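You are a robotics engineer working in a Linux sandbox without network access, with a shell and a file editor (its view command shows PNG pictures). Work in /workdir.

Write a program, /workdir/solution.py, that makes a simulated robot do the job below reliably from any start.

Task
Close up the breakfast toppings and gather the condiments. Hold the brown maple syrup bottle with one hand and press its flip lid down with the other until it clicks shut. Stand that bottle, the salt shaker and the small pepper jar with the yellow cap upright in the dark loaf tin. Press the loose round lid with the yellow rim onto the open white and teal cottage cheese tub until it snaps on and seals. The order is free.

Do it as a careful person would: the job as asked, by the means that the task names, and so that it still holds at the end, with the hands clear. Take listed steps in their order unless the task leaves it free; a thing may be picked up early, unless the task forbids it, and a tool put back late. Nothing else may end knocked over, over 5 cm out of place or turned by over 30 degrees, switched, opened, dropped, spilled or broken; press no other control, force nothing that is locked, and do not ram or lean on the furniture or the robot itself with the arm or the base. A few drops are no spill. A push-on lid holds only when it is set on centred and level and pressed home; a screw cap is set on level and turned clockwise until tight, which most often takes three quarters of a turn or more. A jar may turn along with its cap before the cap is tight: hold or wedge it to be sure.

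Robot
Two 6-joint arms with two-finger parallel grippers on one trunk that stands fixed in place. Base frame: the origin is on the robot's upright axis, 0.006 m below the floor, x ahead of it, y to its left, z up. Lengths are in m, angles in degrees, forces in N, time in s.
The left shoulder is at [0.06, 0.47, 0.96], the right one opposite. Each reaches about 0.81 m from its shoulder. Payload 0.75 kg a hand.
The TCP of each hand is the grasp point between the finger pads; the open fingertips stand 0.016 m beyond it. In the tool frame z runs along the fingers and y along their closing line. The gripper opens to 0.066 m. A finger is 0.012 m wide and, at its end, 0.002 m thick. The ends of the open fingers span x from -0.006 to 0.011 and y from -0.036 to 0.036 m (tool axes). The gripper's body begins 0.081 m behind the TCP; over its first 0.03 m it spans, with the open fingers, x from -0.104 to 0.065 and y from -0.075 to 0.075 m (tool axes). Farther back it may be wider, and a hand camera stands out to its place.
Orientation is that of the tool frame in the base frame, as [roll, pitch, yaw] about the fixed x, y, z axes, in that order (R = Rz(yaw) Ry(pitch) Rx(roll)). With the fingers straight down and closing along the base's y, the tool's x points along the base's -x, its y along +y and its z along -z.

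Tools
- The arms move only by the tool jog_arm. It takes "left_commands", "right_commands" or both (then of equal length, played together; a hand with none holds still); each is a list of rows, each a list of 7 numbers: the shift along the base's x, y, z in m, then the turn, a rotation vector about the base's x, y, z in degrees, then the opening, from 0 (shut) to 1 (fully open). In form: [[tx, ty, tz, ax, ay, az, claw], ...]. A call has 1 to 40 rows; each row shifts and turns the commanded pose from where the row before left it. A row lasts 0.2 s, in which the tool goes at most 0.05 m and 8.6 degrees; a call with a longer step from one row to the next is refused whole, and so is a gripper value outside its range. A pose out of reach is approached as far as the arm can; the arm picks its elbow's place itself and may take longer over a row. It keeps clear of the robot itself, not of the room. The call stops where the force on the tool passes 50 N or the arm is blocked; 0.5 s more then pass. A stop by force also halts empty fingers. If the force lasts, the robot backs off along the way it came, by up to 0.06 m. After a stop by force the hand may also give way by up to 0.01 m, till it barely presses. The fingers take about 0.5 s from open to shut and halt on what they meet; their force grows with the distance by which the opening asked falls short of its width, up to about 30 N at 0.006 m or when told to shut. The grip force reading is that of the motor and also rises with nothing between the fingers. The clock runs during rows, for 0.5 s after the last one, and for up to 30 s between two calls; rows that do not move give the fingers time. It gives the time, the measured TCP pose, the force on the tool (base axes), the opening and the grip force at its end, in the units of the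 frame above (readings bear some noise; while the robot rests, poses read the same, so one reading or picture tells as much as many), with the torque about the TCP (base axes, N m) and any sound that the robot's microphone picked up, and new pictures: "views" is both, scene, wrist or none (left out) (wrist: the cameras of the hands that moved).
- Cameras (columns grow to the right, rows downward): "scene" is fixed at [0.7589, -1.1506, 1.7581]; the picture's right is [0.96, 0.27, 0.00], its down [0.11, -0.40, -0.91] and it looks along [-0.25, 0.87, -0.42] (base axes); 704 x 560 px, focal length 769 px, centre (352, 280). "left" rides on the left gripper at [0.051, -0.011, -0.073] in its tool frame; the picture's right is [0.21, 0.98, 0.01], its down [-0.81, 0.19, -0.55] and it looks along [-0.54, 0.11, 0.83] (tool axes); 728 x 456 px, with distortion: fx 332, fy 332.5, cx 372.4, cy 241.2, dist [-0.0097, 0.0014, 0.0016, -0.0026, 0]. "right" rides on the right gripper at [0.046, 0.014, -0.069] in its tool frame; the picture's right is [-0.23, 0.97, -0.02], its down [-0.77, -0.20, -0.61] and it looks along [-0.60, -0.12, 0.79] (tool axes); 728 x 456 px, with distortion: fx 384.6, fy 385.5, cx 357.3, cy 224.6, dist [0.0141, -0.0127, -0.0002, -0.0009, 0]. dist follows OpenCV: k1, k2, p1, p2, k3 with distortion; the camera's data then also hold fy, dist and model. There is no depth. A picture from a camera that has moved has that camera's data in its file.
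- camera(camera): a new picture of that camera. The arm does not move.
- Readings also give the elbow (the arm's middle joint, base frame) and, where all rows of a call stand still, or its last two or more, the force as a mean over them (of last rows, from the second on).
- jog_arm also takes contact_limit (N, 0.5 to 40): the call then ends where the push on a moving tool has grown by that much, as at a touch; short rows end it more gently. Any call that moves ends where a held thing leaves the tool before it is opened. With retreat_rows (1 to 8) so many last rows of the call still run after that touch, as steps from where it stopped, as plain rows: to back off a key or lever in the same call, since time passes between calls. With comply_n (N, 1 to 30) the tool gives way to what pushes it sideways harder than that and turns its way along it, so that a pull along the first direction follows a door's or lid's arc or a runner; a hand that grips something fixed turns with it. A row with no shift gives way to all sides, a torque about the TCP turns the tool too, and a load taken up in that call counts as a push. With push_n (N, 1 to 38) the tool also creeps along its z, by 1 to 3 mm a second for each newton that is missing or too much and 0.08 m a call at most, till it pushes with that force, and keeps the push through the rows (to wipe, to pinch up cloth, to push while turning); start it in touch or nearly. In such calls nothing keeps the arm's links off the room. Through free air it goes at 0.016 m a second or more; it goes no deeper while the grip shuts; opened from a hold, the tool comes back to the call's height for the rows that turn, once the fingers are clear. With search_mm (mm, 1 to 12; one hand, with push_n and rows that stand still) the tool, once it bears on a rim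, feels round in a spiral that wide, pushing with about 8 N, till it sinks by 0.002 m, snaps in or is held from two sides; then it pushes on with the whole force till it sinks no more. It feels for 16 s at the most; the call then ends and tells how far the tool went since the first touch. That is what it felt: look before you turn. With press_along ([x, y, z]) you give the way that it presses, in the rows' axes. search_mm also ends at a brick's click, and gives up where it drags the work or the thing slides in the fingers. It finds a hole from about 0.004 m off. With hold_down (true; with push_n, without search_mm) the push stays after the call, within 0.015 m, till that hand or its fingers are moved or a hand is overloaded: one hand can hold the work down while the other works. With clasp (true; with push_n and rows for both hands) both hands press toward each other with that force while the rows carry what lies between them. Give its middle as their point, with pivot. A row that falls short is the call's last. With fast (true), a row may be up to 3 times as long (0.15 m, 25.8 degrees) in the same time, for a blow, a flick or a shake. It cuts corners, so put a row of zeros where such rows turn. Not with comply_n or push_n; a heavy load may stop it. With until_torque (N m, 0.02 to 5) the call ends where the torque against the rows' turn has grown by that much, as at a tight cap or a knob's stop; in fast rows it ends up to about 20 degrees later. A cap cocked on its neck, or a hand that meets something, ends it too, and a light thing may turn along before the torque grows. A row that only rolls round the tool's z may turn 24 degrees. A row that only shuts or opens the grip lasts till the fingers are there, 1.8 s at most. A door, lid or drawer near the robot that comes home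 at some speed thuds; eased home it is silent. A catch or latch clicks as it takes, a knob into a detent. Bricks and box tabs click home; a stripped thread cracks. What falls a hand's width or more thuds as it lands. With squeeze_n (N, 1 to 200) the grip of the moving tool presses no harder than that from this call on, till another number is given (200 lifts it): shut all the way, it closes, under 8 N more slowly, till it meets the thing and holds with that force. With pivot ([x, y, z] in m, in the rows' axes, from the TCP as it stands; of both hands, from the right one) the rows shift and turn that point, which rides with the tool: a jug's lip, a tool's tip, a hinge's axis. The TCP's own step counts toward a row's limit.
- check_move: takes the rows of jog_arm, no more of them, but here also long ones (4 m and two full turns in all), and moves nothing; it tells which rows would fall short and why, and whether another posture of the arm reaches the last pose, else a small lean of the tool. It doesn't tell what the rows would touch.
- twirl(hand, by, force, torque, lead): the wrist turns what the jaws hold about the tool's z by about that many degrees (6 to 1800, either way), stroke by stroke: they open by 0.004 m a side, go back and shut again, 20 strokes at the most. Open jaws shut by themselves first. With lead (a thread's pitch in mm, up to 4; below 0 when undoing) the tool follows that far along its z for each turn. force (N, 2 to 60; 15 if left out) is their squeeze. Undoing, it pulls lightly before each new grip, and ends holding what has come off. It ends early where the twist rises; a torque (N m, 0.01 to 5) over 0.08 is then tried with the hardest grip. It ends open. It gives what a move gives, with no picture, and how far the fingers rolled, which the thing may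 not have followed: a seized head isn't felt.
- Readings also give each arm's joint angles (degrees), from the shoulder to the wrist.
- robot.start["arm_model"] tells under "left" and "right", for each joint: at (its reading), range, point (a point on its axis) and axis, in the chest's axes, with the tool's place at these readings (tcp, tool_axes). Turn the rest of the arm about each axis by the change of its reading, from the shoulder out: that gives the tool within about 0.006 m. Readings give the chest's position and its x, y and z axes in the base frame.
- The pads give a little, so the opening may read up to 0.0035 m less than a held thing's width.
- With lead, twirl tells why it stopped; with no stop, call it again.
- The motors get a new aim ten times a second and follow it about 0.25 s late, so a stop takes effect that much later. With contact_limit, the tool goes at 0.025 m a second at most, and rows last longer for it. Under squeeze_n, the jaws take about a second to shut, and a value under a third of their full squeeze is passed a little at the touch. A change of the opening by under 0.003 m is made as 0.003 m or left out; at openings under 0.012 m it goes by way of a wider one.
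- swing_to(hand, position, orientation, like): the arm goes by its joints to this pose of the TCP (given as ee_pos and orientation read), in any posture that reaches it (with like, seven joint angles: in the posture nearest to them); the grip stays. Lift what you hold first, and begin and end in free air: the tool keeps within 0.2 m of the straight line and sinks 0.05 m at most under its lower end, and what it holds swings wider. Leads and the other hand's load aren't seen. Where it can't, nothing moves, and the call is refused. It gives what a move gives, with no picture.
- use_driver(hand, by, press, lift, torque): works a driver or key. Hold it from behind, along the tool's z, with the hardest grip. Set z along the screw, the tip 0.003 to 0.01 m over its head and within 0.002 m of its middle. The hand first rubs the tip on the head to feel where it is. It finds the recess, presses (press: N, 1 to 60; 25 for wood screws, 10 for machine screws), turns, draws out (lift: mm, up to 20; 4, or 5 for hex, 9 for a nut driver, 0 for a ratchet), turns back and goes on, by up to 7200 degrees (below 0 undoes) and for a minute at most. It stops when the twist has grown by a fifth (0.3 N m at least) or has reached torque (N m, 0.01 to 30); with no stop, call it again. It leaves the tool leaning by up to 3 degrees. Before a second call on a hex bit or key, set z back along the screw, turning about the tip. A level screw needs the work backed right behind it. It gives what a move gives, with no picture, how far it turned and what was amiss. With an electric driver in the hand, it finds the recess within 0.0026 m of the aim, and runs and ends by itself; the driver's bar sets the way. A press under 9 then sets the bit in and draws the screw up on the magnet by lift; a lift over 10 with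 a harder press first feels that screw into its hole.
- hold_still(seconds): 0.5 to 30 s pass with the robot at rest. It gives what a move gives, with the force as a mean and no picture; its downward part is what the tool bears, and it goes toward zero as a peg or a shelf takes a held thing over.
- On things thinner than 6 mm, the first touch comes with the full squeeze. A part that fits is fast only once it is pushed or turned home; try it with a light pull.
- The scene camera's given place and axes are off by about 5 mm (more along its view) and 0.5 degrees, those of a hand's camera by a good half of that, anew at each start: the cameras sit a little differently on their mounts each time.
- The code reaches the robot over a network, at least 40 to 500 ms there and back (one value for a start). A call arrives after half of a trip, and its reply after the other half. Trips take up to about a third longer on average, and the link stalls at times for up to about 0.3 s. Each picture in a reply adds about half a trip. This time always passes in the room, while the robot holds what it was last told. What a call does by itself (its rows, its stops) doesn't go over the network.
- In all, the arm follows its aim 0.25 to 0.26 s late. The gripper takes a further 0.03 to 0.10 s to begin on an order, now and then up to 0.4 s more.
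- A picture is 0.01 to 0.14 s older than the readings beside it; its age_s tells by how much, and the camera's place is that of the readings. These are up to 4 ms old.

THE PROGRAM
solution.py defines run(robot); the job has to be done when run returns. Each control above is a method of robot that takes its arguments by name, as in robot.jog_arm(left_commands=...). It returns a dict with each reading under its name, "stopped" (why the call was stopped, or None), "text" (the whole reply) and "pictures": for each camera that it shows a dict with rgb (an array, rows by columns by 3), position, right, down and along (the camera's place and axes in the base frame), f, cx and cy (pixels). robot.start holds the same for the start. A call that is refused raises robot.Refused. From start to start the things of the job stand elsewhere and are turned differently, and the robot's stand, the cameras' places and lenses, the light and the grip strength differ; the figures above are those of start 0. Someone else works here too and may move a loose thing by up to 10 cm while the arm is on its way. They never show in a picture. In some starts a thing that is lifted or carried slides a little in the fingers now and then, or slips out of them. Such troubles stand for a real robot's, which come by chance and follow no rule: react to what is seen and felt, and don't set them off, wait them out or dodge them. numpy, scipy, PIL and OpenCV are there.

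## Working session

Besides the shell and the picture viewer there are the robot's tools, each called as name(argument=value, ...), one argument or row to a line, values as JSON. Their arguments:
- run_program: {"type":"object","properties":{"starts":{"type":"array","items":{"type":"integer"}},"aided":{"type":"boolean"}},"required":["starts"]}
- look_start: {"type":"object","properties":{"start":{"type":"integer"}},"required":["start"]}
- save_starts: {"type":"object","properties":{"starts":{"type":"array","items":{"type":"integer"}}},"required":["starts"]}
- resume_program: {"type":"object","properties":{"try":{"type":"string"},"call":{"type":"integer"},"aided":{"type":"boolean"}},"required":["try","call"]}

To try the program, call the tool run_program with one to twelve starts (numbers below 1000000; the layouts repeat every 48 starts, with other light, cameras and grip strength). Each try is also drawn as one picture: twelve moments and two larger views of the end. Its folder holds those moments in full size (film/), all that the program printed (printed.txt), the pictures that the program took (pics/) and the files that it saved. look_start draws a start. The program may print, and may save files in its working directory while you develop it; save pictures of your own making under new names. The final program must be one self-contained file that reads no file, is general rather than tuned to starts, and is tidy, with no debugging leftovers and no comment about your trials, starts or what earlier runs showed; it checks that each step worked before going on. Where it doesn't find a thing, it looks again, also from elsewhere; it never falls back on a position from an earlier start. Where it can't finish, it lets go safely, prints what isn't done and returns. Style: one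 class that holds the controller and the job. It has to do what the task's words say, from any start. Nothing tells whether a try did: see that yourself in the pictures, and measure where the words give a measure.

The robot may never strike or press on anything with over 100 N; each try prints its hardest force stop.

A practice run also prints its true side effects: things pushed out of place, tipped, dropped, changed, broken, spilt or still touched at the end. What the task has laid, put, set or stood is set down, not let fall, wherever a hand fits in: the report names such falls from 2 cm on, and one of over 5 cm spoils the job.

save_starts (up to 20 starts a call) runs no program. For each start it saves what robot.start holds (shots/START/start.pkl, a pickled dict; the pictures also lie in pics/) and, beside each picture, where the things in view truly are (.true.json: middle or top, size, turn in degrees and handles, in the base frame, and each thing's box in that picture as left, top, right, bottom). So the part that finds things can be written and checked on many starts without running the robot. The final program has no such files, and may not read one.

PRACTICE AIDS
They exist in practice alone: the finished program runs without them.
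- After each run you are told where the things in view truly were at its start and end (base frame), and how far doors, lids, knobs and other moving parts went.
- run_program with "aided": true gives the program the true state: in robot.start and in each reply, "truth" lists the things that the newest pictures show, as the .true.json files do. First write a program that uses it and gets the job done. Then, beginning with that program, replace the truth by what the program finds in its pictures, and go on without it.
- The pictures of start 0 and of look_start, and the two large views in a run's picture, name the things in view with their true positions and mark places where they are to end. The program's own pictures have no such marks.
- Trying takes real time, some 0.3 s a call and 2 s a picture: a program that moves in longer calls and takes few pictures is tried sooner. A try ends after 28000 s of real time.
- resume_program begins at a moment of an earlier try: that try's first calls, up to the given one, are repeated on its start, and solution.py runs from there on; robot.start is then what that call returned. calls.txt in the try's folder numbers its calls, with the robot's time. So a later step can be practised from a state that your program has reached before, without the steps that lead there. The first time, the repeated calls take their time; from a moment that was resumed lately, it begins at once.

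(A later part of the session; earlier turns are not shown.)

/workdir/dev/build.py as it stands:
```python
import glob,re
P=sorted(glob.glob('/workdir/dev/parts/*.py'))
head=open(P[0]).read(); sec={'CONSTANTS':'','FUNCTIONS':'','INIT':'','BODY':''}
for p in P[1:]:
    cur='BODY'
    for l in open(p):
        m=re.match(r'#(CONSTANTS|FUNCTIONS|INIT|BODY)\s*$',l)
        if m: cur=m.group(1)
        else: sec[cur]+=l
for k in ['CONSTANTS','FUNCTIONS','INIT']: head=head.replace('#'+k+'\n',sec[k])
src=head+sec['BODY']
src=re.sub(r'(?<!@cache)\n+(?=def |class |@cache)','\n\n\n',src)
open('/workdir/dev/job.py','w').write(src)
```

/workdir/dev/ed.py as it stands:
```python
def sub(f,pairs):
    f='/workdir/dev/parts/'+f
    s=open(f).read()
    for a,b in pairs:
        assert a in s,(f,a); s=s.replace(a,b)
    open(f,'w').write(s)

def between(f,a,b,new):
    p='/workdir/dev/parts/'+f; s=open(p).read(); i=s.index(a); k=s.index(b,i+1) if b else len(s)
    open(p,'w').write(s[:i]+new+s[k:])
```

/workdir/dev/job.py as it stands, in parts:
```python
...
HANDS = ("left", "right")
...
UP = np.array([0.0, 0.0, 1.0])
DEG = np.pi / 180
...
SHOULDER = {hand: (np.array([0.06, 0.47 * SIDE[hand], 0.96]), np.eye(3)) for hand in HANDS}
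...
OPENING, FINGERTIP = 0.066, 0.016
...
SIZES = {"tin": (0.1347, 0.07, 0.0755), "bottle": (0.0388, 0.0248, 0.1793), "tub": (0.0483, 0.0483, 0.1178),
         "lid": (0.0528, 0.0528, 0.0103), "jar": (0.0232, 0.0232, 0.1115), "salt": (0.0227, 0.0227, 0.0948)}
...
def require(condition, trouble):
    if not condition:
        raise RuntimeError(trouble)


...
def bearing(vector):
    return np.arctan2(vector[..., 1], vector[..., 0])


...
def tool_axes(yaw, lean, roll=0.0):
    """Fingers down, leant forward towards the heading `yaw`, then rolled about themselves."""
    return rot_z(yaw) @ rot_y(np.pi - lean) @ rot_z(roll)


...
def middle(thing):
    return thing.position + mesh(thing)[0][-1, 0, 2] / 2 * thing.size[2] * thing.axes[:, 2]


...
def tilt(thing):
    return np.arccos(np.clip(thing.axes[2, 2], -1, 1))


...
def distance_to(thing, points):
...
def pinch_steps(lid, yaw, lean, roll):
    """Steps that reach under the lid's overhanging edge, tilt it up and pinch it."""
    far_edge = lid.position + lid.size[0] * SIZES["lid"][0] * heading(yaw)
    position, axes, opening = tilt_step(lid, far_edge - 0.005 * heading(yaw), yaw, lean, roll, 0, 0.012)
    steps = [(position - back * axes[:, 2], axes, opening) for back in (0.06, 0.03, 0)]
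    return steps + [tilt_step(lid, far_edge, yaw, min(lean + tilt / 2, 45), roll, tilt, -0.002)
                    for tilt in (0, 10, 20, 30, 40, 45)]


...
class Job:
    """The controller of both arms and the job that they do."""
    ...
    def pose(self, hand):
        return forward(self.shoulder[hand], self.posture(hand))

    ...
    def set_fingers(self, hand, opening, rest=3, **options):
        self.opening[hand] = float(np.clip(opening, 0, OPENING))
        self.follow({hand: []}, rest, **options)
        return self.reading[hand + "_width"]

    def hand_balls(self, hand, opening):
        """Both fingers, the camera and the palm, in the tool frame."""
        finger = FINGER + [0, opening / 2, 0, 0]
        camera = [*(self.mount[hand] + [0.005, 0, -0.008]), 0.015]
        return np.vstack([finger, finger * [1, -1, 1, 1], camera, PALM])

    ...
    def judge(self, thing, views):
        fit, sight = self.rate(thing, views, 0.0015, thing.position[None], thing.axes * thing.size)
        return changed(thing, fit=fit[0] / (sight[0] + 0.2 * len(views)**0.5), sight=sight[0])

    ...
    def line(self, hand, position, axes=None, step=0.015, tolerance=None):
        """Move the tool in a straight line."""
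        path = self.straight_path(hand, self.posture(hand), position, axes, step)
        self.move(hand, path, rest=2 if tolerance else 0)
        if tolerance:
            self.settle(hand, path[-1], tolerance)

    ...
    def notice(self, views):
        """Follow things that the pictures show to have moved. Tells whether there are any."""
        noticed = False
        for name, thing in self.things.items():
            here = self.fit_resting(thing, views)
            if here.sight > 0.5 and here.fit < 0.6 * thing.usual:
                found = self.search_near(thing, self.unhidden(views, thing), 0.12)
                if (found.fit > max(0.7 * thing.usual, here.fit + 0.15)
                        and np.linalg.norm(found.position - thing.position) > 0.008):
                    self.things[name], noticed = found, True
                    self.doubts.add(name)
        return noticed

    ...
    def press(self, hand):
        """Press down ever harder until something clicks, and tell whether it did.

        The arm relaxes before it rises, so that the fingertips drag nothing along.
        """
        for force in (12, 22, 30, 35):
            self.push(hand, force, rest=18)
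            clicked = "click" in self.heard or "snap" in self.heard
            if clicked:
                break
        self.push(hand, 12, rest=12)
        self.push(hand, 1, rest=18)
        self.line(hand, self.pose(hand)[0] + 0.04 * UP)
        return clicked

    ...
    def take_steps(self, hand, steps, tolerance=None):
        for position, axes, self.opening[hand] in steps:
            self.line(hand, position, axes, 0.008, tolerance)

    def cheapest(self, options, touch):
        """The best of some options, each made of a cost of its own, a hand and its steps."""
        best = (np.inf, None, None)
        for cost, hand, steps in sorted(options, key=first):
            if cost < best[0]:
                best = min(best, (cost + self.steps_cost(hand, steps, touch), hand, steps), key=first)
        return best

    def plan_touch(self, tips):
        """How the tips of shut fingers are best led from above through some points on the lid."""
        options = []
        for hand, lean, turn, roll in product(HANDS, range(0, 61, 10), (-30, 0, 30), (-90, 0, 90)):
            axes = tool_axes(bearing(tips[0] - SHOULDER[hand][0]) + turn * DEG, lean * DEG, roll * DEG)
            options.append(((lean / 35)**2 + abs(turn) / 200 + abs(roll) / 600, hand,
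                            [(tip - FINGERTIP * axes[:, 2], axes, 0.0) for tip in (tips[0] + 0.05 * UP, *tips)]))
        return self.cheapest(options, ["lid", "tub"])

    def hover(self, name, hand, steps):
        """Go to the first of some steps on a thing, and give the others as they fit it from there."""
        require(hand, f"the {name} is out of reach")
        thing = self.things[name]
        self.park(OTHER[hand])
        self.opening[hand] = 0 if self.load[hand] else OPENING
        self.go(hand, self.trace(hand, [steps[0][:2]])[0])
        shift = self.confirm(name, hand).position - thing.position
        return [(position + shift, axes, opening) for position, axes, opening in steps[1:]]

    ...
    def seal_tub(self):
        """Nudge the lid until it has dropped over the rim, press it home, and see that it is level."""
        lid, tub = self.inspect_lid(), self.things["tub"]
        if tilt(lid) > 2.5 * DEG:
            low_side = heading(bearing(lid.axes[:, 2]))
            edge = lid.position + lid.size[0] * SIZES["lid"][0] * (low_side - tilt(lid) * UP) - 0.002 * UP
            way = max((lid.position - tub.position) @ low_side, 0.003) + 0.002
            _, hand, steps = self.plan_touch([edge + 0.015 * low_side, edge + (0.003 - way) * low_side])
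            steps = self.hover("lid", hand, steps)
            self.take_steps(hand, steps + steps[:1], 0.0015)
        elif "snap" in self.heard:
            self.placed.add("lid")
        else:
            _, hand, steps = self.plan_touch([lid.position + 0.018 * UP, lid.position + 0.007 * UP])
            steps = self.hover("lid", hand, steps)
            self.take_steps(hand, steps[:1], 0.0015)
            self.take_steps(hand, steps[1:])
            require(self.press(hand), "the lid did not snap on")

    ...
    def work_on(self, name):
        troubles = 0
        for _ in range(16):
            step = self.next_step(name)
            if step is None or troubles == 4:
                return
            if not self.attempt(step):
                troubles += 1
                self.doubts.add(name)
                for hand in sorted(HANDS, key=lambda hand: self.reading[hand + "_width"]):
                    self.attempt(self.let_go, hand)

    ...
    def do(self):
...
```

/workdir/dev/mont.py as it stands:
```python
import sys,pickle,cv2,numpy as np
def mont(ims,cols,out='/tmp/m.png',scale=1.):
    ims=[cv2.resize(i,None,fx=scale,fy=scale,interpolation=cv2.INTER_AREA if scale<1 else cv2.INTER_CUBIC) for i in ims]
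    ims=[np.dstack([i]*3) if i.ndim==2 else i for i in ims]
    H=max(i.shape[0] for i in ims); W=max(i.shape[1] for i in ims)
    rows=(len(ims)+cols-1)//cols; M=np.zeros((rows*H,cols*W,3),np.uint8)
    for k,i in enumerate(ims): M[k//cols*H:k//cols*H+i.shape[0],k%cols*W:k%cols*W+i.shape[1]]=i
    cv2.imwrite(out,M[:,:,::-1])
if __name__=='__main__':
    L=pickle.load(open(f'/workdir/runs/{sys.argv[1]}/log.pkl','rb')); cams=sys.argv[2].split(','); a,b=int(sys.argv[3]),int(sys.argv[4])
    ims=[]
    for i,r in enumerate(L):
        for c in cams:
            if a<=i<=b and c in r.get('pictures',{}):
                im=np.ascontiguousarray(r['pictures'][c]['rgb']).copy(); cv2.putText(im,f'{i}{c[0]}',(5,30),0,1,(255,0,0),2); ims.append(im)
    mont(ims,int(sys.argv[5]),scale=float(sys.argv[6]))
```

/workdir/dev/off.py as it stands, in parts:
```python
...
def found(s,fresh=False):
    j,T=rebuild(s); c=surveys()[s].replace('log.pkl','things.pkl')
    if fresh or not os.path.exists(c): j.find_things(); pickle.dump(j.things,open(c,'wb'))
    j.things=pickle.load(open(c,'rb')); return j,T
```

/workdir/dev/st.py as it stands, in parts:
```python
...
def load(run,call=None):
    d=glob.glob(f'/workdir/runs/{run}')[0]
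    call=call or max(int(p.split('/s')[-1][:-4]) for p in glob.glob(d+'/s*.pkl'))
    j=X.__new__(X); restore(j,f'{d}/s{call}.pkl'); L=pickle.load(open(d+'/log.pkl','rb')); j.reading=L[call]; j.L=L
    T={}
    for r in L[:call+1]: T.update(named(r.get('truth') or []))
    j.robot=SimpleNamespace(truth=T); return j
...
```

View /workdir/runs/035_start33/film.png

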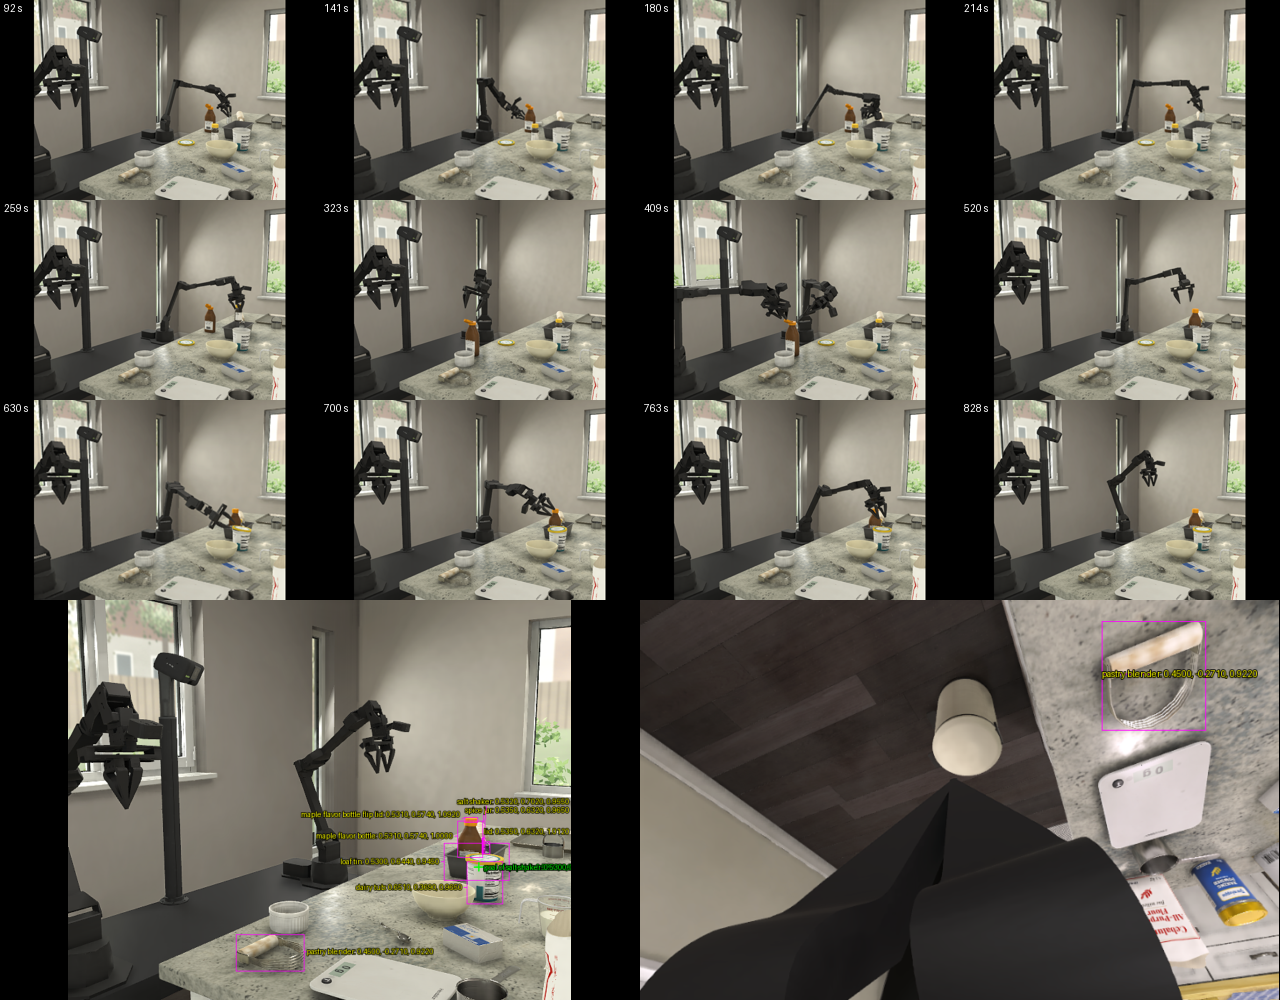

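```bash
cd /workdir/dev; awk '/LOAD lid/{f=1} f' ../runs/035_start33/dev.txt | cut -c1-170 | head -130
```

```text
LOAD lid SLID [-1.8 -2.9  1.2] [3.5 1.5 0.5] fit 0.52 vs true [ 1.3 -0.6 -0.3] 34 34
  #250 601.2 lay_lid/lower_lid/go l9 [0.6251, 0.3459, 1.1171] F[0.1, -0.1, 5.1] w0.0062 33.0  
      TRUE tublid [0.66, 0.371, 1.088] by [ 4.  6. 12.] tilt 33 yaw -12.0 
  #251 603.5 lower_lid/take_steps/line l8 [0.6233, 0.3467, 1.0753] F[2.5, -1.2, 5.5] w0.0062 33.6  
      TRUE tublid [0.658, 0.373, 1.046] by [ -2.   2. -42.] tilt 33 yaw -11.0 
  #252 604.7 take_steps/line/settle l3 [0.6237, 0.345, 1.0731] F[-4.0, 2.3, 2.9] w0.0062 33.1  
      TRUE tublid [0.658, 0.371, 1.044] by [ 0. -2. -2.] tilt 33 yaw -11.0 
  #253 605.9 take_steps/line/settle l3 [0.6239, 0.3445, 1.0729] F[5.2, -1.8, 5.9] w0.0062 33.1  
  #254 607.1 take_steps/line/settle l3 [0.6239, 0.3432, 1.0757] F[2.8, 1.0, 3.8] w0.0062 32.7  
      TRUE tublid [0.659, 0.369, 1.047] by [ 0. -1.  3.] tilt 32 yaw -11.0 
  #255 608.5 lower_lid/take_steps/line l4 [0.619, 0.3423, 1.0643] F[18.2, -8.8, -2.3] w0.0101 0.2  
      TRUE tublid [0.658, 0.369, 1.039] by [-1.  0. -8.] tilt 26 yaw -10.0 
  #256 609.7 take_steps/line/settle l3 [0.6168, 0.3402, 1.0665] F[18.9, -8.1, -1.5] w0.0101 0.0  
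  #257 610.9 take_steps/line/settle l3 [0.6163, 0.3403, 1.0681] F[15.7, -8.1, -2.4] w0.0101 0.2  
  #258 612.1 take_steps/line/settle l3 [0.6163, 0.3403, 1.0682] F[13.5, -9.1, -1.4] w0.0101 0.0  
  #259 613.6 lower_lid/take_steps/line l4 [0.6133, 0.3409, 1.0569] F[5.5, -3.8, 5.1] w0.0152 0.0  
      TRUE tublid [0.656, 0.37, 1.034] by [-2.  1. -7.] tilt 19 yaw -9.0 
  #260 614.8 take_steps/line/settle l3 [0.6134, 0.3407, 1.0568] F[-1.5, 0.2, 2.8] w0.0152 0.1  
  #261 616.0 take_steps/line/settle l3 [0.6134, 0.3399, 1.0557] F[-2.5, 1.6, 2.2] w0.0152 0.0  
  #262 617.3 lower_lid/take_steps/line l3 [0.614, 0.3376, 1.0514] F[3.5, -1.3, 5.5] w0.0215 0.1  
      TRUE tublid [0.656, 0.368, 1.03] by [ 0. -1. -3.] tilt 13 yaw -6.0 
  #263 618.5 take_steps/line/settle l3 [0.6135, 0.337, 1.0479] F[2.5, -3.5, 4.7] w0.0215 0.0  
      TRUE tublid [0.656, 0.368, 1.029] by [ 0.  0. -1.] tilt 11 yaw -6.0 
  #264 619.8 take_steps/line/settle l3 [0.6133, 0.3373, 1.0479] F[-2.8, 1.8, 3.8] w0.0215 0.1  
  #265 621.0 take_steps/line/settle l3 [0.6139, 0.3383, 1.0491] F[3.1, -1.6, 6.1] w0.0215 0.1  
  #266 622.6 lower_lid/take_steps/line l5 [0.6072, 0.3369, 1.046] F[1.1, 0.0, -8.6] w0.0261 0.0  
      TRUE tublid [0.649, 0.364, 1.028] by [-7. -4. -1.] tilt 8 yaw -6.0 
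  #267 623.8 take_steps/line/settle l3 [0.6075, 0.3375, 1.0504] F[4.2, -0.8, -7.6] w0.0261 0.0  
      TRUE tublid [0.649, 0.364, 1.03] by [0. 0. 2.] tilt 10 yaw -7.0 
  #268 625.0 take_steps/line/settle l3 [0.607, 0.3376, 1.0506] F[2.2, 1.1, -8.6] w0.0261 0.0  
  #269 626.2 take_steps/line/settle l3 [0.607, 0.3374, 1.0507] F[8.8, -4.4, -5.1] w0.0261 0.1  
  #270 627.6 lower_lid/take_steps/line l4 [0.6001, 0.3312, 1.0515] F[-0.1, 0.9, -8.0] w0.0304 0.0  
      TRUE tublid [0.649, 0.363, 1.027] by [ 0.  0. -3.] tilt 7 yaw -6.0 
  #271 628.9 take_steps/line/settle l3 [0.6002, 0.3307, 1.0529] F[5.6, -5.0, -4.8] w0.0304 0.0  
  #272 630.1 take_steps/line/settle l3 [0.601, 0.3311, 1.0531] F[1.1, -3.1, -5.7] w0.0304 0.1  
  #273 631.3 take_steps/line/settle l3 [0.6013, 0.3327, 1.0513] F[-0.8, -2.5, -7.6] w0.0304 0.0  
      TRUE tublid [0.65, 0.365, 1.027] by [ 0.  2. -1.] tilt 7 yaw -7.0 
  #274 633.2 lower_lid/take_steps/line l6 [0.6018, 0.3336, 1.0572] F[-17.6, 9.5, -5.6] w0.0382 0.0  
  #275 634.4 take_steps/line/settle l3 [0.6014, 0.3339, 1.0556] F[-16.0, 8.5, -5.4] w0.0382 0.0  
  #276 635.6 take_steps/line/settle l3 [0.601, 0.3368, 1.0528] F[1.6, -0.3, 5.0] w0.0382 0.1  
  #277 636.8 take_steps/line/settle l3 [0.6016, 0.336, 1.0518] F[6.4, -3.0, 6.5] w0.0382 0.1  
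  #278 638.9 lower_lid/take_steps/line l7 [0.6053, 0.333, 1.0592] F[-19.3, 9.5, -7.2] w0.0484 0.0  
  #279 640.1 take_steps/line/settle l3 [0.6059, 0.3378, 1.057] F[-2.3, -0.3, 2.9] w0.0484 0.0  
  #280 641.3 take_steps/line/settle l3 [0.6055, 0.3369, 1.0563] F[-1.2, 0.5, 1.9] w0.0484 0.0  
  #281 642.7 lower_lid/take_steps/line l4 [0.5953, 0.3349, 1.0535] F[-15.3, 8.6, -6.2] w0.0523 0.1  
  #282 643.9 take_steps/line/settle l3 [0.596, 0.3326, 1.0571] F[-6.1, 2.9, 0.1] w0.0523 0.1  
STATE at call 282 cpu 50
STEP seal_tub []
  #283 647.0 inspect_lid/look_at/go l12 [0.5769, 0.3751, 1.1166] F[-19.1, 6.2, -12.0] w0.0659 0.1  
  #284 647.8 inspect_lid/look_at/take_pictures l1 [0.5769, 0.3751, 1.1166] F[-19.1, 6.2, -10.4] w0.0659 0.0  
  #285 656.1 inspect_lid/look_at/go l37 [0.6113, 0.3008, 1.1273] F[-23.6, 13.0, -14.8] w0.0659 0.0  
  #286 657.1 inspect_lid/look_at/take_pictures l1 [0.6114, 0.3007, 1.1271] F[-25.1, 12.0, -14.0] w0.0659 0.0  
  #287 661.6 inspect_lid/look_at/go l19 [0.643, 0.4189, 1.1177] F[-30.1, -3.6, -15.9] w0.0659 0.2  
  #288 662.5 inspect_lid/look_at/take_pictures l1 [0.6431, 0.419, 1.1179] F[-30.3, -3.6, -14.6] w0.0659 0.1  
INSPECT lid [0.6497 0.364  1.0213] yaw-0 tilt6.6 fit0.82/0.79 s3.0 tub [0.6486 0.363  0.9074] yaw0 tilt0.0 fit0.50/0.50 s11.0 rel [  1.1   1.  113.8]
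  #289 671.7 seal_tub/hover/go l40 [0.6746, 0.4072, 1.0841] F[-27.5, -0.5, -12.8] w0.0659 0.1  
  #290 672.7 seal_tub/hover/go l2 [0.6939, 0.407, 1.0711] F[-30.9, -0.2, -12.4] w0.0659 0.0  
  #291 673.5 confirm/confirm/take_pictures l1 [0.6942, 0.4071, 1.0717] F[-31.6, -0.1, -12.1] w0.0659 0.1  
CONFIRM lid [0.6502 0.3636 1.0213] yaw-0 tilt6.6 fit0.82/0.79 s3.0 shift [ 0.6 -0.4  0. ]
  #292 676.3 seal_tub/take_steps/line l8 [0.6982, 0.408, 1.0165] F[32.7, 1.4, 6.3] w0.0 26.0  
      TRUE tublid [0.648, 0.363, 1.023] by [-3. -1. -4.] tilt 0 yaw -8.0 
  #293 677.5 take_steps/line/settle l3 [0.6968, 0.4065, 1.0253] F[-2.7, 0.2, -9.3] w0.0 25.4  
  #294 678.8 take_steps/line/settle l3 [0.6959, 0.4052, 1.0262] F[-4.4, 0.2, -8.9] w0.0 26.1  
  #295 680.0 take_steps/line/settle l3 [0.6959, 0.4068, 1.0217] F[19.8, 0.5, 1.0] w0.0 25.5  
  #296 681.6 seal_tub/take_steps/line l5 [0.6836, 0.4036, 1.0256] F[30.8, 3.6, 6.5] w0.0 25.8  
      TRUE dairy tub [0.643, 0.359, 0.967] by [-5. -4.  2.] tilt 2 yaw -173.0 
      TRUE tublid [0.642, 0.357, 1.025] by [-6. -5.  2.] tilt 2 yaw -1.0 
  #297 682.8 take_steps/line/settle l3 [0.6823, 0.3958, 1.0248] F[14.2, 2.1, -0.8] w0.0 25.7  
      TRUE dairy tub [0.64, 0.35, 0.965] by [-3. -9. -2.] tilt 0 yaw -174.0 
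      TRUE tublid [0.64, 0.349, 1.024] by [-2. -8. -1.] tilt 2 yaw -2.0 
  #298 684.0 take_steps/line/settle l3 [0.6822, 0.3959, 1.0245] F[30.3, 1.5, 4.7] w0.0 25.8  
  #299 685.6 seal_tub/take_steps/line l5 [0.6952, 0.402, 1.0318] F[-29.1, -1.6, -8.7] w0.0 25.7  
  #300 686.9 take_steps/line/settle l3 [0.6955, 0.4055, 1.0234] F[5.2, -1.2, 7.3] w0.0 26.0  
  #301 688.1 take_steps/line/settle l3 [0.6961, 0.4084, 1.0216] F[-9.3, -0.4, 0.6] w0.0 26.0  
  #302 689.3 take_steps/line/settle l3 [0.6969, 0.409, 1.0224] F[-21.9, -0.2, -7.0] w0.0 25.4  
STATE at call 302 cpu 52
STEP seal_tub []
  #303 698.0 inspect_lid/look_at/go l40 [0.5707, 0.34, 1.1253] F[-14.9, 7.9, -7.3] w0.0659 0.1  
      TRUE dairy tub [0.635, 0.344, 0.965] by [-5. -6.  0.] tilt 0 yaw -171.0 
      TRUE tublid [0.633, 0.341, 1.026] by [-7. -9.  3.] tilt 6 yaw 7.0 
  #304 699.0 inspect_lid/look_at/go l2 [0.5952, 0.3297, 1.1251] F[-16.6, 7.9, -8.3] w0.0659 0.0  
  #305 699.8 inspect_lid/look_at/take_pictures l1 [0.5952, 0.3297, 1.1251] F[-17.1, 8.5, -8.5] w0.0659 0.1  
  #306 704.9 inspect_lid/look_at/go l21 [0.6012, 0.4168, 1.1291] F[-27.6, 4.0, -16.8] w0.0659 0.0  
  #307 705.7 inspect_lid/look_at/take_pictures l1 [0.6014, 0.4168, 1.1292] F[-26.9, 3.3, -17.2] w0.0659 0.1  
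  #308 711.0 inspect_lid/look_at/go l23 [0.5906, 0.3065, 1.1201] F[-15.7, 11.5, -5.3] w0.0659 0.0  
  #309 711.8 inspect_lid/look_at/take_pictures l1 [0.5906, 0.3065, 1.1201] F[-16.5, 10.3, -6.2] w0.0659 0.1  
INSPECT lid [0.6327 0.3414 1.0208] yaw0 tilt5.5 fit0.82/0.79 s2.9 tub [0.6486 0.363  0.9074] yaw0 tilt0.0 fit0.50/0.50 s11.0 rel [-15.9 -21.6 113.3]
  #310 720.0 seal_tub/hover/go l35 [0.5957, 0.2864, 1.0805] F[-21.6, 8.2, -11.1] w0.0659 0.1  
  #311 720.9 confirm/confirm/take_pictures l1 [0.5957, 0.2864, 1.0805] F[-15.1, 5.0, -6.7] w0.0659 0.1  
CONFIRM lid [0.6332 0.342  1.0208] yaw0 tilt5.5 fit0.82/0.79 s2.9 shift [0.5 0.6 0. ]
  #312 723.6 seal_tub/take_steps/line l9 [0.5926, 0.2871, 1.0227] F[26.0, -10.3, 6.2] w0.0 26.5  
  #313 724.8 take_steps/line/settle l3 [0.5948, 0.2861, 1.0319] F[-4.9, 0.8, -9.5] w0.0 26.0  
  #314 726.0 take_steps/line/settle l3 [0.5941, 0.2862, 1.0267] F[25.1, -9.5, 8.6] w0.0 26.0  
  #315 727.3 take_steps/line/settle l3 [0.5947, 0.2874, 1.0312] F[-4.7, 2.1, -9.2] w0.0 25.5  
  #316 729.3 seal_tub/take_steps/line l7 [0.6147, 0.3149, 1.0317] F[-24.5, 5.0, -9.1] w0.0 25.9  
      TRUE dairy tub [0.648, 0.361, 0.965] by [13. 17.  0.] tilt 0 yaw -172.0 
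      TRUE tublid [0.648, 0.361, 1.026] by [15. 20.  0.] tilt 5 yaw 7.0 
  #317 730.5 take_steps/line/settle l3 [0.6144, 0.3224, 1.0296] F[2.2, -2.1, 5.9] w0.0 25.6  
      TRUE dairy tub [0.651, 0.368, 0.965] by [3. 7. 0.] tilt 0 yaw -175.0 
      TRUE tublid [0.651, 0.368, 1.023] by [ 3.  7. -3.] tilt 0 yaw 5.0 
  #318 731.7 take_steps/line/settle l3 [0.6159, 0.3233, 1.0291] F[4.7, -2.4, 7.6] w0.0 25.6  
      TRUE tublid [0.652, 0.37, 1.024] by [1. 2. 1.] tilt 1 yaw 3.0 
  #319 733.0 take_steps/line/settle l3 [0.6153, 0.32, 1.026] F[-18.6, 4.7, -4.5] w0.0 25.5  
      TRUE tublid [0.651, 0.368, 1.023] by [-1. -2. -1.] tilt 0 yaw 2.0 
  #320 735.2 seal_tub/take_steps/line l8 [0.5967, 0.2892, 1.0268] F[27.9, -9.4, 8.1] w0.0 26.1  
  #321 736.5 take_steps/line/settle l3 [0.5963, 0.2867, 1.0323] F[6.3, -1.0, -5.2] w0.0 25.5  
  #322 737.7 take_steps/line/settle l3 [0.5942, 0.2859, 1.0306] F[22.6, -7.5, 4.7] w0.0 26.2  
STATE at call 322 cpu 53
STEP seal_tub []
  #323 741.7 inspect_lid/look_at/go l17 [0.5694, 0.3439, 1.1188] F[-24.4, 4.0, -14.7] w0.0659 0.0  
  #324 742.6 inspect_lid/look_at/take_pictures l1 [0.5695, 0.3439, 1.1189] F[-24.6, 3.6, -15.4] w0.0659 0.0  
  #325 748.2 inspect_lid/look_at/go l24 [0.6065, 0.2917, 1.118] F[-25.6, 13.9, -14.3] w0.0659 0.0  
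  #326 749.0 inspect_lid/look_at/take_pictures l1 [0.6068, 0.2915, 1.1178] F[-27.1, 14.8, -15.2] w0.0659 0.0  
  #327 753.3 inspect_lid/look_at/go l18 [0.6175, 0.4226, 1.1642] F[-24.9, -3.5, -16.6] w0.0659 0.1  
  #328 754.2 inspect_lid/look_at/take_pictures l1 [0.6176, 0.4226, 1.1642] F[-26.5, -3.6, -15.2] w0.0659 0.0  
INSPECT lid [0.6506 0.3684 1.0181] yaw0 tilt0.6 fit0.80/0.79 s2.8 tub [0.6486 0.363  0.9074] yaw0 tilt0.0 fit0.50/0.50 s11.0 rel [  2.    5.4 110.7]
  #329 762.1 seal_tub/hover/go l34 [0.6425, 0.3699, 1.1003] F[-27.1, 5.5, -13.8] w0.0659 0.1  
  #330 762.9 confirm/confirm/take_pictures l1 [0.6432, 0.3693, 1.0998] F[-27.3, 5.3, -14.3] w0.0659 0.1  
CONFIRM lid [0.6512 0.3685 1.0181] yaw0 tilt0.6 fit0.80/0.79 s2.8 shift [0.5 0.1 0. ]
  #331 765.7 seal_tub/take_steps/line l9 [0.6432, 0.3691, 1.0468] F[19.1, -3.1, 5.2] w0.0 25.5  
  #332 766.9 take_steps/line/settle l3 [0.6446, 0.3682, 1.0542] F[-7.5, 1.0, -9.5] w0.0 25.9  
  #333 768.1 take_steps/line/settle l3 [0.6438, 0.368, 1.0511] F[19.7, -4.2, 6.4] w0.0 25.8  
  #334 769.2 seal_tub/take_steps/line l2 [0.6435, 0.368, 1.0464] F[20.4, -3.7, 13.2] w0.0 26.2  
  #335 773.4 seal_tub/press/push l18 [0.6426, 0.368, 1.0461] F[14.8, -3.4, 20.3] w0.0 25.9  
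  #336 777.7 seal_tub/press/push l18 [0.6427, 0.3682, 1.0447] F[8.8, -0.8, 32.3] w0.0 25.6  ['heard: snap']
  #337 780.7 seal_tub/press/push l12 [0.6419, 0.3682, 1.0447] F[-15.7, 2.5, 14.1] w0.0 26.0  
  #338 784.9 seal_tub/press/push l18 [0.6419, 0.3682, 1.045] F[-18.2, 3.9, 9.4] w0.0 25.9  
  #339 786.1 seal_tub/press/line l3 [0.6414, 0.3682, 1.0457] F[-19.6, 2.6, -5.3] w0.0 26.0  
STATE at call 339 cpu 54
STEP seal_tub []
```

```bash
cd /workdir/dev && cat st.py && ls ../runs/*/log.pkl | xargs ls -la | awk '{print $5,$9}' | sort -n | tail -12; cat > fr.py <<'E'
import pickle,sys,glob,numpy as np
from job import *
import matplotlib; matplotlib.use('Agg'); import matplotlib.pyplot as plt
E
python fr.py
```

```text
"offline: load a dumped state"
from exp import *
from mont import mont
from ov import overlay
import rec,glob
rec.LOG=sys.stdout
def load(run,call=None):
    d=glob.glob(f'/workdir/runs/{run}')[0]
    call=call or max(int(p.split('/s')[-1][:-4]) for p in glob.glob(d+'/s*.pkl'))
    j=X.__new__(X); restore(j,f'{d}/s{call}.pkl'); L=pickle.load(open(d+'/log.pkl','rb')); j.reading=L[call]; j.L=L
    T={}
    for r in L[:call+1]: T.update(named(r.get('truth') or []))
    j.robot=SimpleNamespace(truth=T); return j
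def views_at(j,run,call):
    d=glob.glob(f'/workdir/runs/{run}')[0]; out=[]; keep=j.reading
    for c,p in j.L[call]['pictures'].items():
        files=sorted(glob.glob(f'{d}/pics/*_{c}.png'),key=lambda f:int(f.split('/')[-1].split('_')[0]))
        later=sum(c in r['pictures'] for r in j.L[call+1:]); j.reading=j.L[call]
        out.append(j.make_view(c,{**p,'rgb':cv2.imread(files[-1-later])[:,:,::-1]}))
    j.reading=keep; return out
25560486 ../runs/019_start12/log.pkl
25561261 ../runs/018_start13/log.pkl
25561638 ../runs/019_start37/log.pkl
25563034 ../runs/019_start6/log.pkl
25563224 ../runs/019_start46/log.pkl
25567316 ../runs/019_start0/log.pkl
25567372 ../runs/019_start33/log.pkl
25570002 ../runs/019_start3/log.pkl
32323734 ../runs/004_start1/log.pkl
36327279 ../runs/005_start6/log.pkl
36330710 ../runs/005_start1/log.pkl
36336554 ../runs/005_start18/log.pklTraceback (most recent call last):
  File "/workdir/dev/fr.py", line 3, in <module>
    import matplotlib; matplotlib.use('Agg'); import matplotlib.pyplot as plt
    ^^^^^^^^^^^^^^^^^
ModuleNotFoundError: No module named 'matplotlib'
```

```bash
cd /workdir/dev && python - <<'E'
import pickle,numpy as np
np.set_printoptions(precision=4,suppress=True,linewidth=200)
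L=pickle.load(open('../runs/035_start33/log.pkl','rb'))
for i in list(range(333,341))+list(range(187,194)):
    r=L[i]; kw=r['call'][1]; h='left' if 'left_commands' in kw else 'right'
    print(i,np.array(kw[h+'_commands'])[:,:6].sum(0),kw.get('push_n'),r[h+'_joint angles'],r[h+'_contact_force'],r[h+'_ee_pos'])
print(L[338]['text'])
E
```

```text
333 [-0.002   0.0005 -0.0092  0.1282  1.0162  0.0631] None [10.3, 28.0, 0.0, 56.8, -1.3, 65.1, 0.4] [19.7, -4.2, 6.4] [0.6438, 0.368, 1.0511]
334 [ 0.0007  0.0003 -0.0118  0.0428 -0.0417  0.0375] None [10.3, 27.1, 0.0, 59.6, -1.3, 62.3, 0.4] [20.4, -3.7, 13.2] [0.6435, 0.368, 1.0464]
335 [0. 0. 0. 0. 0. 0.] 12 [10.3, 25.0, 0.0, 64.0, -1.3, 57.3, 0.5] [14.8, -3.4, 20.3] [0.6426, 0.368, 1.0461]
336 [0. 0. 0. 0. 0. 0.] 22 [10.3, 23.3, 0.0, 68.0, -1.4, 52.5, 0.5] [8.8, -0.8, 32.3] [0.6427, 0.3682, 1.0447]
337 [0. 0. 0. 0. 0. 0.] 12 [10.3, 23.3, 0.0, 67.8, -1.4, 52.9, 0.5] [-15.7, 2.5, 14.1] [0.6419, 0.3682, 1.0447]
338 [0. 0. 0. 0. 0. 0.] 1 [10.3, 23.7, 0.0, 66.8, -1.4, 54.2, 0.5] [-18.2, 3.9, 9.4] [0.6419, 0.3682, 1.045]
339 [ 0.0018 -0.0002  0.0271  0.1505  0.9675  0.144 ] None [10.3, 26.4, 0.0, 60.9, -1.2, 61.4, 0.3] [-19.6, 2.6, -5.3] [0.6414, 0.3682, 1.0457]
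340 [ -0.0565   0.0146   0.0637 -56.715   22.1253  41.529 ] None [-2.5, 16.9, 0.0, 68.8, 35.3, 70.9, 43.6] [-18.9, -1.0, -7.4] [0.5842, 0.3842, 1.1034]
187 [ 0.0001  0.0018 -0.0117 -0.3991  0.272  -0.0916] None [52.9, 11.3, 0.0, 76.5, 32.6, 57.3, -47.6] [2.6, 1.0, 10.2] [0.3078, 0.0077, 1.1162]
188 [0. 0. 0. 0. 0. 0.] 12 [52.9, 10.6, 0.0, 78.7, 34.3, 54.3, -49.5] [8.9, 8.4, 22.9] [0.3082, 0.0092, 1.1153]
189 [0. 0. 0. 0. 0. 0.] 22 [53.0, 9.5, 0.0, 82.0, 37.4, 50.0, -52.7] [11.9, 12.9, 34.9] [0.3068, 0.0119, 1.1132]
190 [0. 0. 0. 0. 0. 0.] 12 [53.0, 9.5, 0.0, 81.8, 37.0, 50.7, -52.0] [-1.3, -1.2, 20.1] [0.3058, 0.0105, 1.1134]
191 [0. 0. 0. 0. 0. 0.] 1 [53.0, 9.5, 0.0, 81.0, 35.7, 52.4, -51.0] [-10.3, -13.2, 6.3] [0.3049, 0.0079, 1.1136]
192 [ 0.0021 -0.0002  0.0442  0.3152 -0.6065 -0.499 ] None [53.0, 11.3, 0.0, 74.2, 31.4, 59.0, -46.0] [-12.1, -14.5, -9.8] [0.3085, 0.007, 1.128]
193 [ -0.0407  -0.4875   0.1125 -26.252   22.1742 -93.2801] None [-1.2, -23.7, 0.0, 76.2, -1.8, 115.4, 0.3] [9.2, 1.8, 11.7] [0.2734, -0.4806, 1.246]
time_s: 784.9
left_ee_pos: [0.6419, 0.3682, 1.045]
left_orientation: [178.8, 35.3, 169.4]
left_contact_force: [-18.2, 3.9, 9.4]
left_mean force: [-19.01, 3.25, 9.47]
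left_moment: [-0.1, -0.44, -0.01]
left_width: 0.0
left_grasp_force: 25.9
left_joint angles: [10.3, 23.7, 0.0, 66.8, -1.4, 54.2, 0.5]
left_elbow: [0.2318, 0.439, 1.211]
right_ee_pos: [0.2732, -0.4806, 1.2457]
right_orientation: [-178.6, 12.1, 177.6]
right_contact_force: [1.7, -1.4, 7.1]
right_mean force: [2.66, -1.39, 6.15]
right_moment: [0.06, 0.25, 0.07]
right_width: 0.0
right_grasp_force: 26.2
right_joint angles: [-1.2, -23.7, 0.0, 76.3, -1.8, 115.4, 0.3]
right_elbow: [-0.0058, -0.4691, 1.259]
left joints allow a turn about the tool's z of: [170.0, -170.0]
chest position: [-0.0005, -0.0004, 0.9601]
chest axes: [[1.0, 0.0, 0.0004], [0.0, 1.0, 0.0002], [-0.0004, -0.0002, 1.0]]
```

```bash
cd /workdir/dev && python - <<'E'
from ed import *
sub('70_flap.py',[("self.line(hand, self.pose(hand)[0] + 0.04 * UP)\n        return clicked","self.line(hand, self.pose(hand)[0] + 0.04 * UP, tolerance=0.008)\n        return clicked")])
between('80_lid.py','    def plan_touch','    def hover','''    def touch_lid(self, point, side, way):
        """Lead the shut fingertips to a point of the lid from one side, and on by some way."""
        lid, options = self.things["lid"], []
        for hand, lean, turn, roll in product(HANDS, range(0, 61, 10), (-30, 0, 30), (-90, 0, 90)):
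            axes = tool_axes(bearing(point - SHOULDER[hand][0]) + turn * DEG, lean * DEG, roll * DEG)
            contact, balls = point + 0.04 * side - FINGERTIP * axes[:, 2], self.hand_balls(hand, 0)
            for _ in range(4):
                contact = contact - (distance_to(lid, contact + balls[:, :3] @ axes.T) - balls[:, 3]).min() * side
            stops = contact + np.array([0.012 * side + 0.05 * UP, 0.012 * side, -way * side])
            options.append(((lean / 35)**2 + abs(turn) / 200 + abs(roll) / 600, hand, [(stop, axes, 0.0) for stop in stops]))
        _, hand, steps = self.cheapest(options, ["lid", "tub"])
        steps = self.hover("lid", hand, steps)
        self.set_fingers(hand, 0)
        self.take_steps(hand, steps[:1], 0.002)
        self.take_steps(hand, steps[1:], None if side[2] else 0.003)
        return hand

''')
between('80_lid.py','            edge = lid.position + lid.size[0]',None,'''            edge = lid.position + lid.size[0] * SIZES["lid"][0] * (low_side - tilt(lid) * UP) - 0.002 * UP
            hand = self.touch_lid(edge, low_side, np.clip((lid.position - tub.position) @ low_side, 0.003, 0.008) + 0.002)
            self.line(hand, self.pose(hand)[0] + 0.012 * low_side)
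            self.line(hand, self.pose(hand)[0] + 0.05 * UP)
        elif "snap" in self.heard:
            self.placed.add("lid")
        else:
            require(self.press(self.touch_lid(middle(lid), UP, 0.003)), "the lid did not snap on")
''')
sub('50_plan.py',[("""                if (found.fit > max(0.7 * thing.usual, here.fit + 0.15)
""","""                before = self.judge(found, [view for view in self.views[:3] if view.camera == "scene"])
                if (found.fit > max(0.7 * thing.usual, here.fit + 0.15, before.fit + 0.12)
""")])
sub('90_job.py',[("range(16)","range(24)")])
sub('40_things.py',[("fit[0] / (sight[0] + 0.2 * len(views)**0.5)","fit[0] / (sight[0] + 0.2 * max(len(views), 1)**0.5)")])
E
python build.py; cat > final.sh <<'E'
cd /workdir/dev && python build.py && (cat job.py; printf '\n\ndef run(robot):\n    Job(robot).do()\n') > ../solution.py
E
cat > devsol.sh <<'E'
cd /workdir/dev && python build.py && cp full.py ../solution.py
E
cat > sm.sh <<'E'
for d in /workdir/runs/$1; do echo "== $d"; grep "${2:-TROUBLE\|NOTICED\|INSPECT\|PINCHPLAN\|RIGHTING\|heard}" $d/dev.txt | cut -c1-${3:-170}; done
E
sh final.sh
```

```text
(no output)
```

run_program(
  starts=[102],
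)

```text
start 102: the program ran to its end; ended at 3049 s after 862 calls; force stops 2, the hardest at 50 N; side effects: salt tipped; salt is still touched; syrup bottle is still touched; spice is still touched; spice was dropped, not set down; syrup bottle was dropped, not set down; picture: runs/036_start102/film.png
truly, at the start (base frame, m): maple flavor bottle middle [0.372, 0.163, 0.998], turned -84.0 degrees; maple flavor bottle flip lid middle [0.404, 0.167, 1.103], turned to 115.8 degrees (shut 0.0, open 150.0); spice jar middle [0.461, -0.031, 0.963], turned 51.0 degrees; salt shaker middle [0.446, 0.223, 0.953], turned -54.0 degrees; dairy tub middle [0.586, -0.138, 0.968], turned -178.0 degrees; flour ramekin middle [0.484, -0.484, 0.934], turned -72.0 degrees; pastry blender middle [0.477, -0.721, 0.925], turned -92.0 degrees; rolling pin middle [0.536, 0.695, 0.938], turned -81.0 degrees; lid middle [0.444, -0.179, 0.915], turned -93.0 degrees; cereal bowl middle [0.637, -0.35, 0.945], turned -95.0 degrees; teaspoon middle [0.604, -0.587, 0.917], turned -5.0 degrees
truly, at the end (base frame, m): maple flavor bottle middle [0.018, -0.005, 0.92], turned 178.0 degrees; maple flavor bottle flip lid middle [0.018, -0.004, 1.012], turned to -0.0 degrees (shut 0.0, open 150.0); spice jar middle [-0.049, -0.011, 0.885], turned -109.0 degrees; salt shaker middle [-0.119, -0.006, 0.853], turned 78.0 degrees; dairy tub middle [0.586, -0.138, 0.968], turned -177.0 degrees; flour ramekin middle [0.484, -0.484, 0.934], turned -72.0 degrees; pastry blender middle [0.477, -0.721, 0.925], turned -92.0 degrees; rolling pin middle [0.536, 0.695, 0.938], turned -81.0 degrees
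truly, parts that move: maple flavor bottle flip lid turns from 0 (shut) to 150 (open) degrees: 115.8 at the start, -0 to 150 on the way, -0 at the end; kitchen scale tare button slides from 0 (shut) to 2 (open) mm: -0 at the start, -0 to -0 on the way, -0 at the end; island middle drawer slides from 0 (shut) to 420 (open) mm: 0 at the start, 0 to 0 on the way, 0 at the end; island right drawer slides from 0 (shut) to 420 (open) mm: 0 at the start, 0 to 0 on the way, 0 at the end
Trouble: the salt is not where it was
Trouble: no free way for the arm
Trouble: no free way for the arm
Trouble: no free way for the arm
Trouble: the jar is not to be seen
Trouble: no free way for the arm
Trouble: no free way for the arm
Trouble: no free way for the arm
Trouble: a move fell short: None
Trouble: a move fell short: None
Trouble: a move fell short: None
Trouble: a move fell short: None
Trouble: a move fell short: None
Trouble: the jar is not to be seen
Trouble: no free way for the arm
Trouble: no free way for the arm
Trouble: no free way for the arm
Trouble: the bottle is not to be seen
Trouble: the bottle is not to be seen
Trouble: the bottle is not to be seen
Trouble: the bottle is not to be seen
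Trouble: the bottle is not to be seen
Trouble: the bottle is not to be seen
Trouble: the jar is not to be seen
Trouble: the bottle is not to be seen
Trouble: a move fell short: stopped in row 5 (left hand): the force on the tool passed its limit at 50 N (the readings are from after the stop); the commanded pose is now the measured one
Trouble: a move fell short: stopped in row 4 (left hand): the force on the tool passed its limit at 50 N (the readings are from after the stop); the commanded pose is now the measured one
Trouble: no free way for the arm
Trouble: no free way for the arm
Trouble: no free way for the arm
Trouble: no free way for the arm
Trouble: no free way for the arm
Trouble: the bottle is not to be seen
Trouble: the bottle is not to be seen
Trouble: the bottle is not to be seen
Trouble: the bottle is not to be seen
Not done: stand the salt shaker in the tin; stand the pepper jar in the tin; shut the syrup bottle and stand it in the tin; seal the tub with its lid
```

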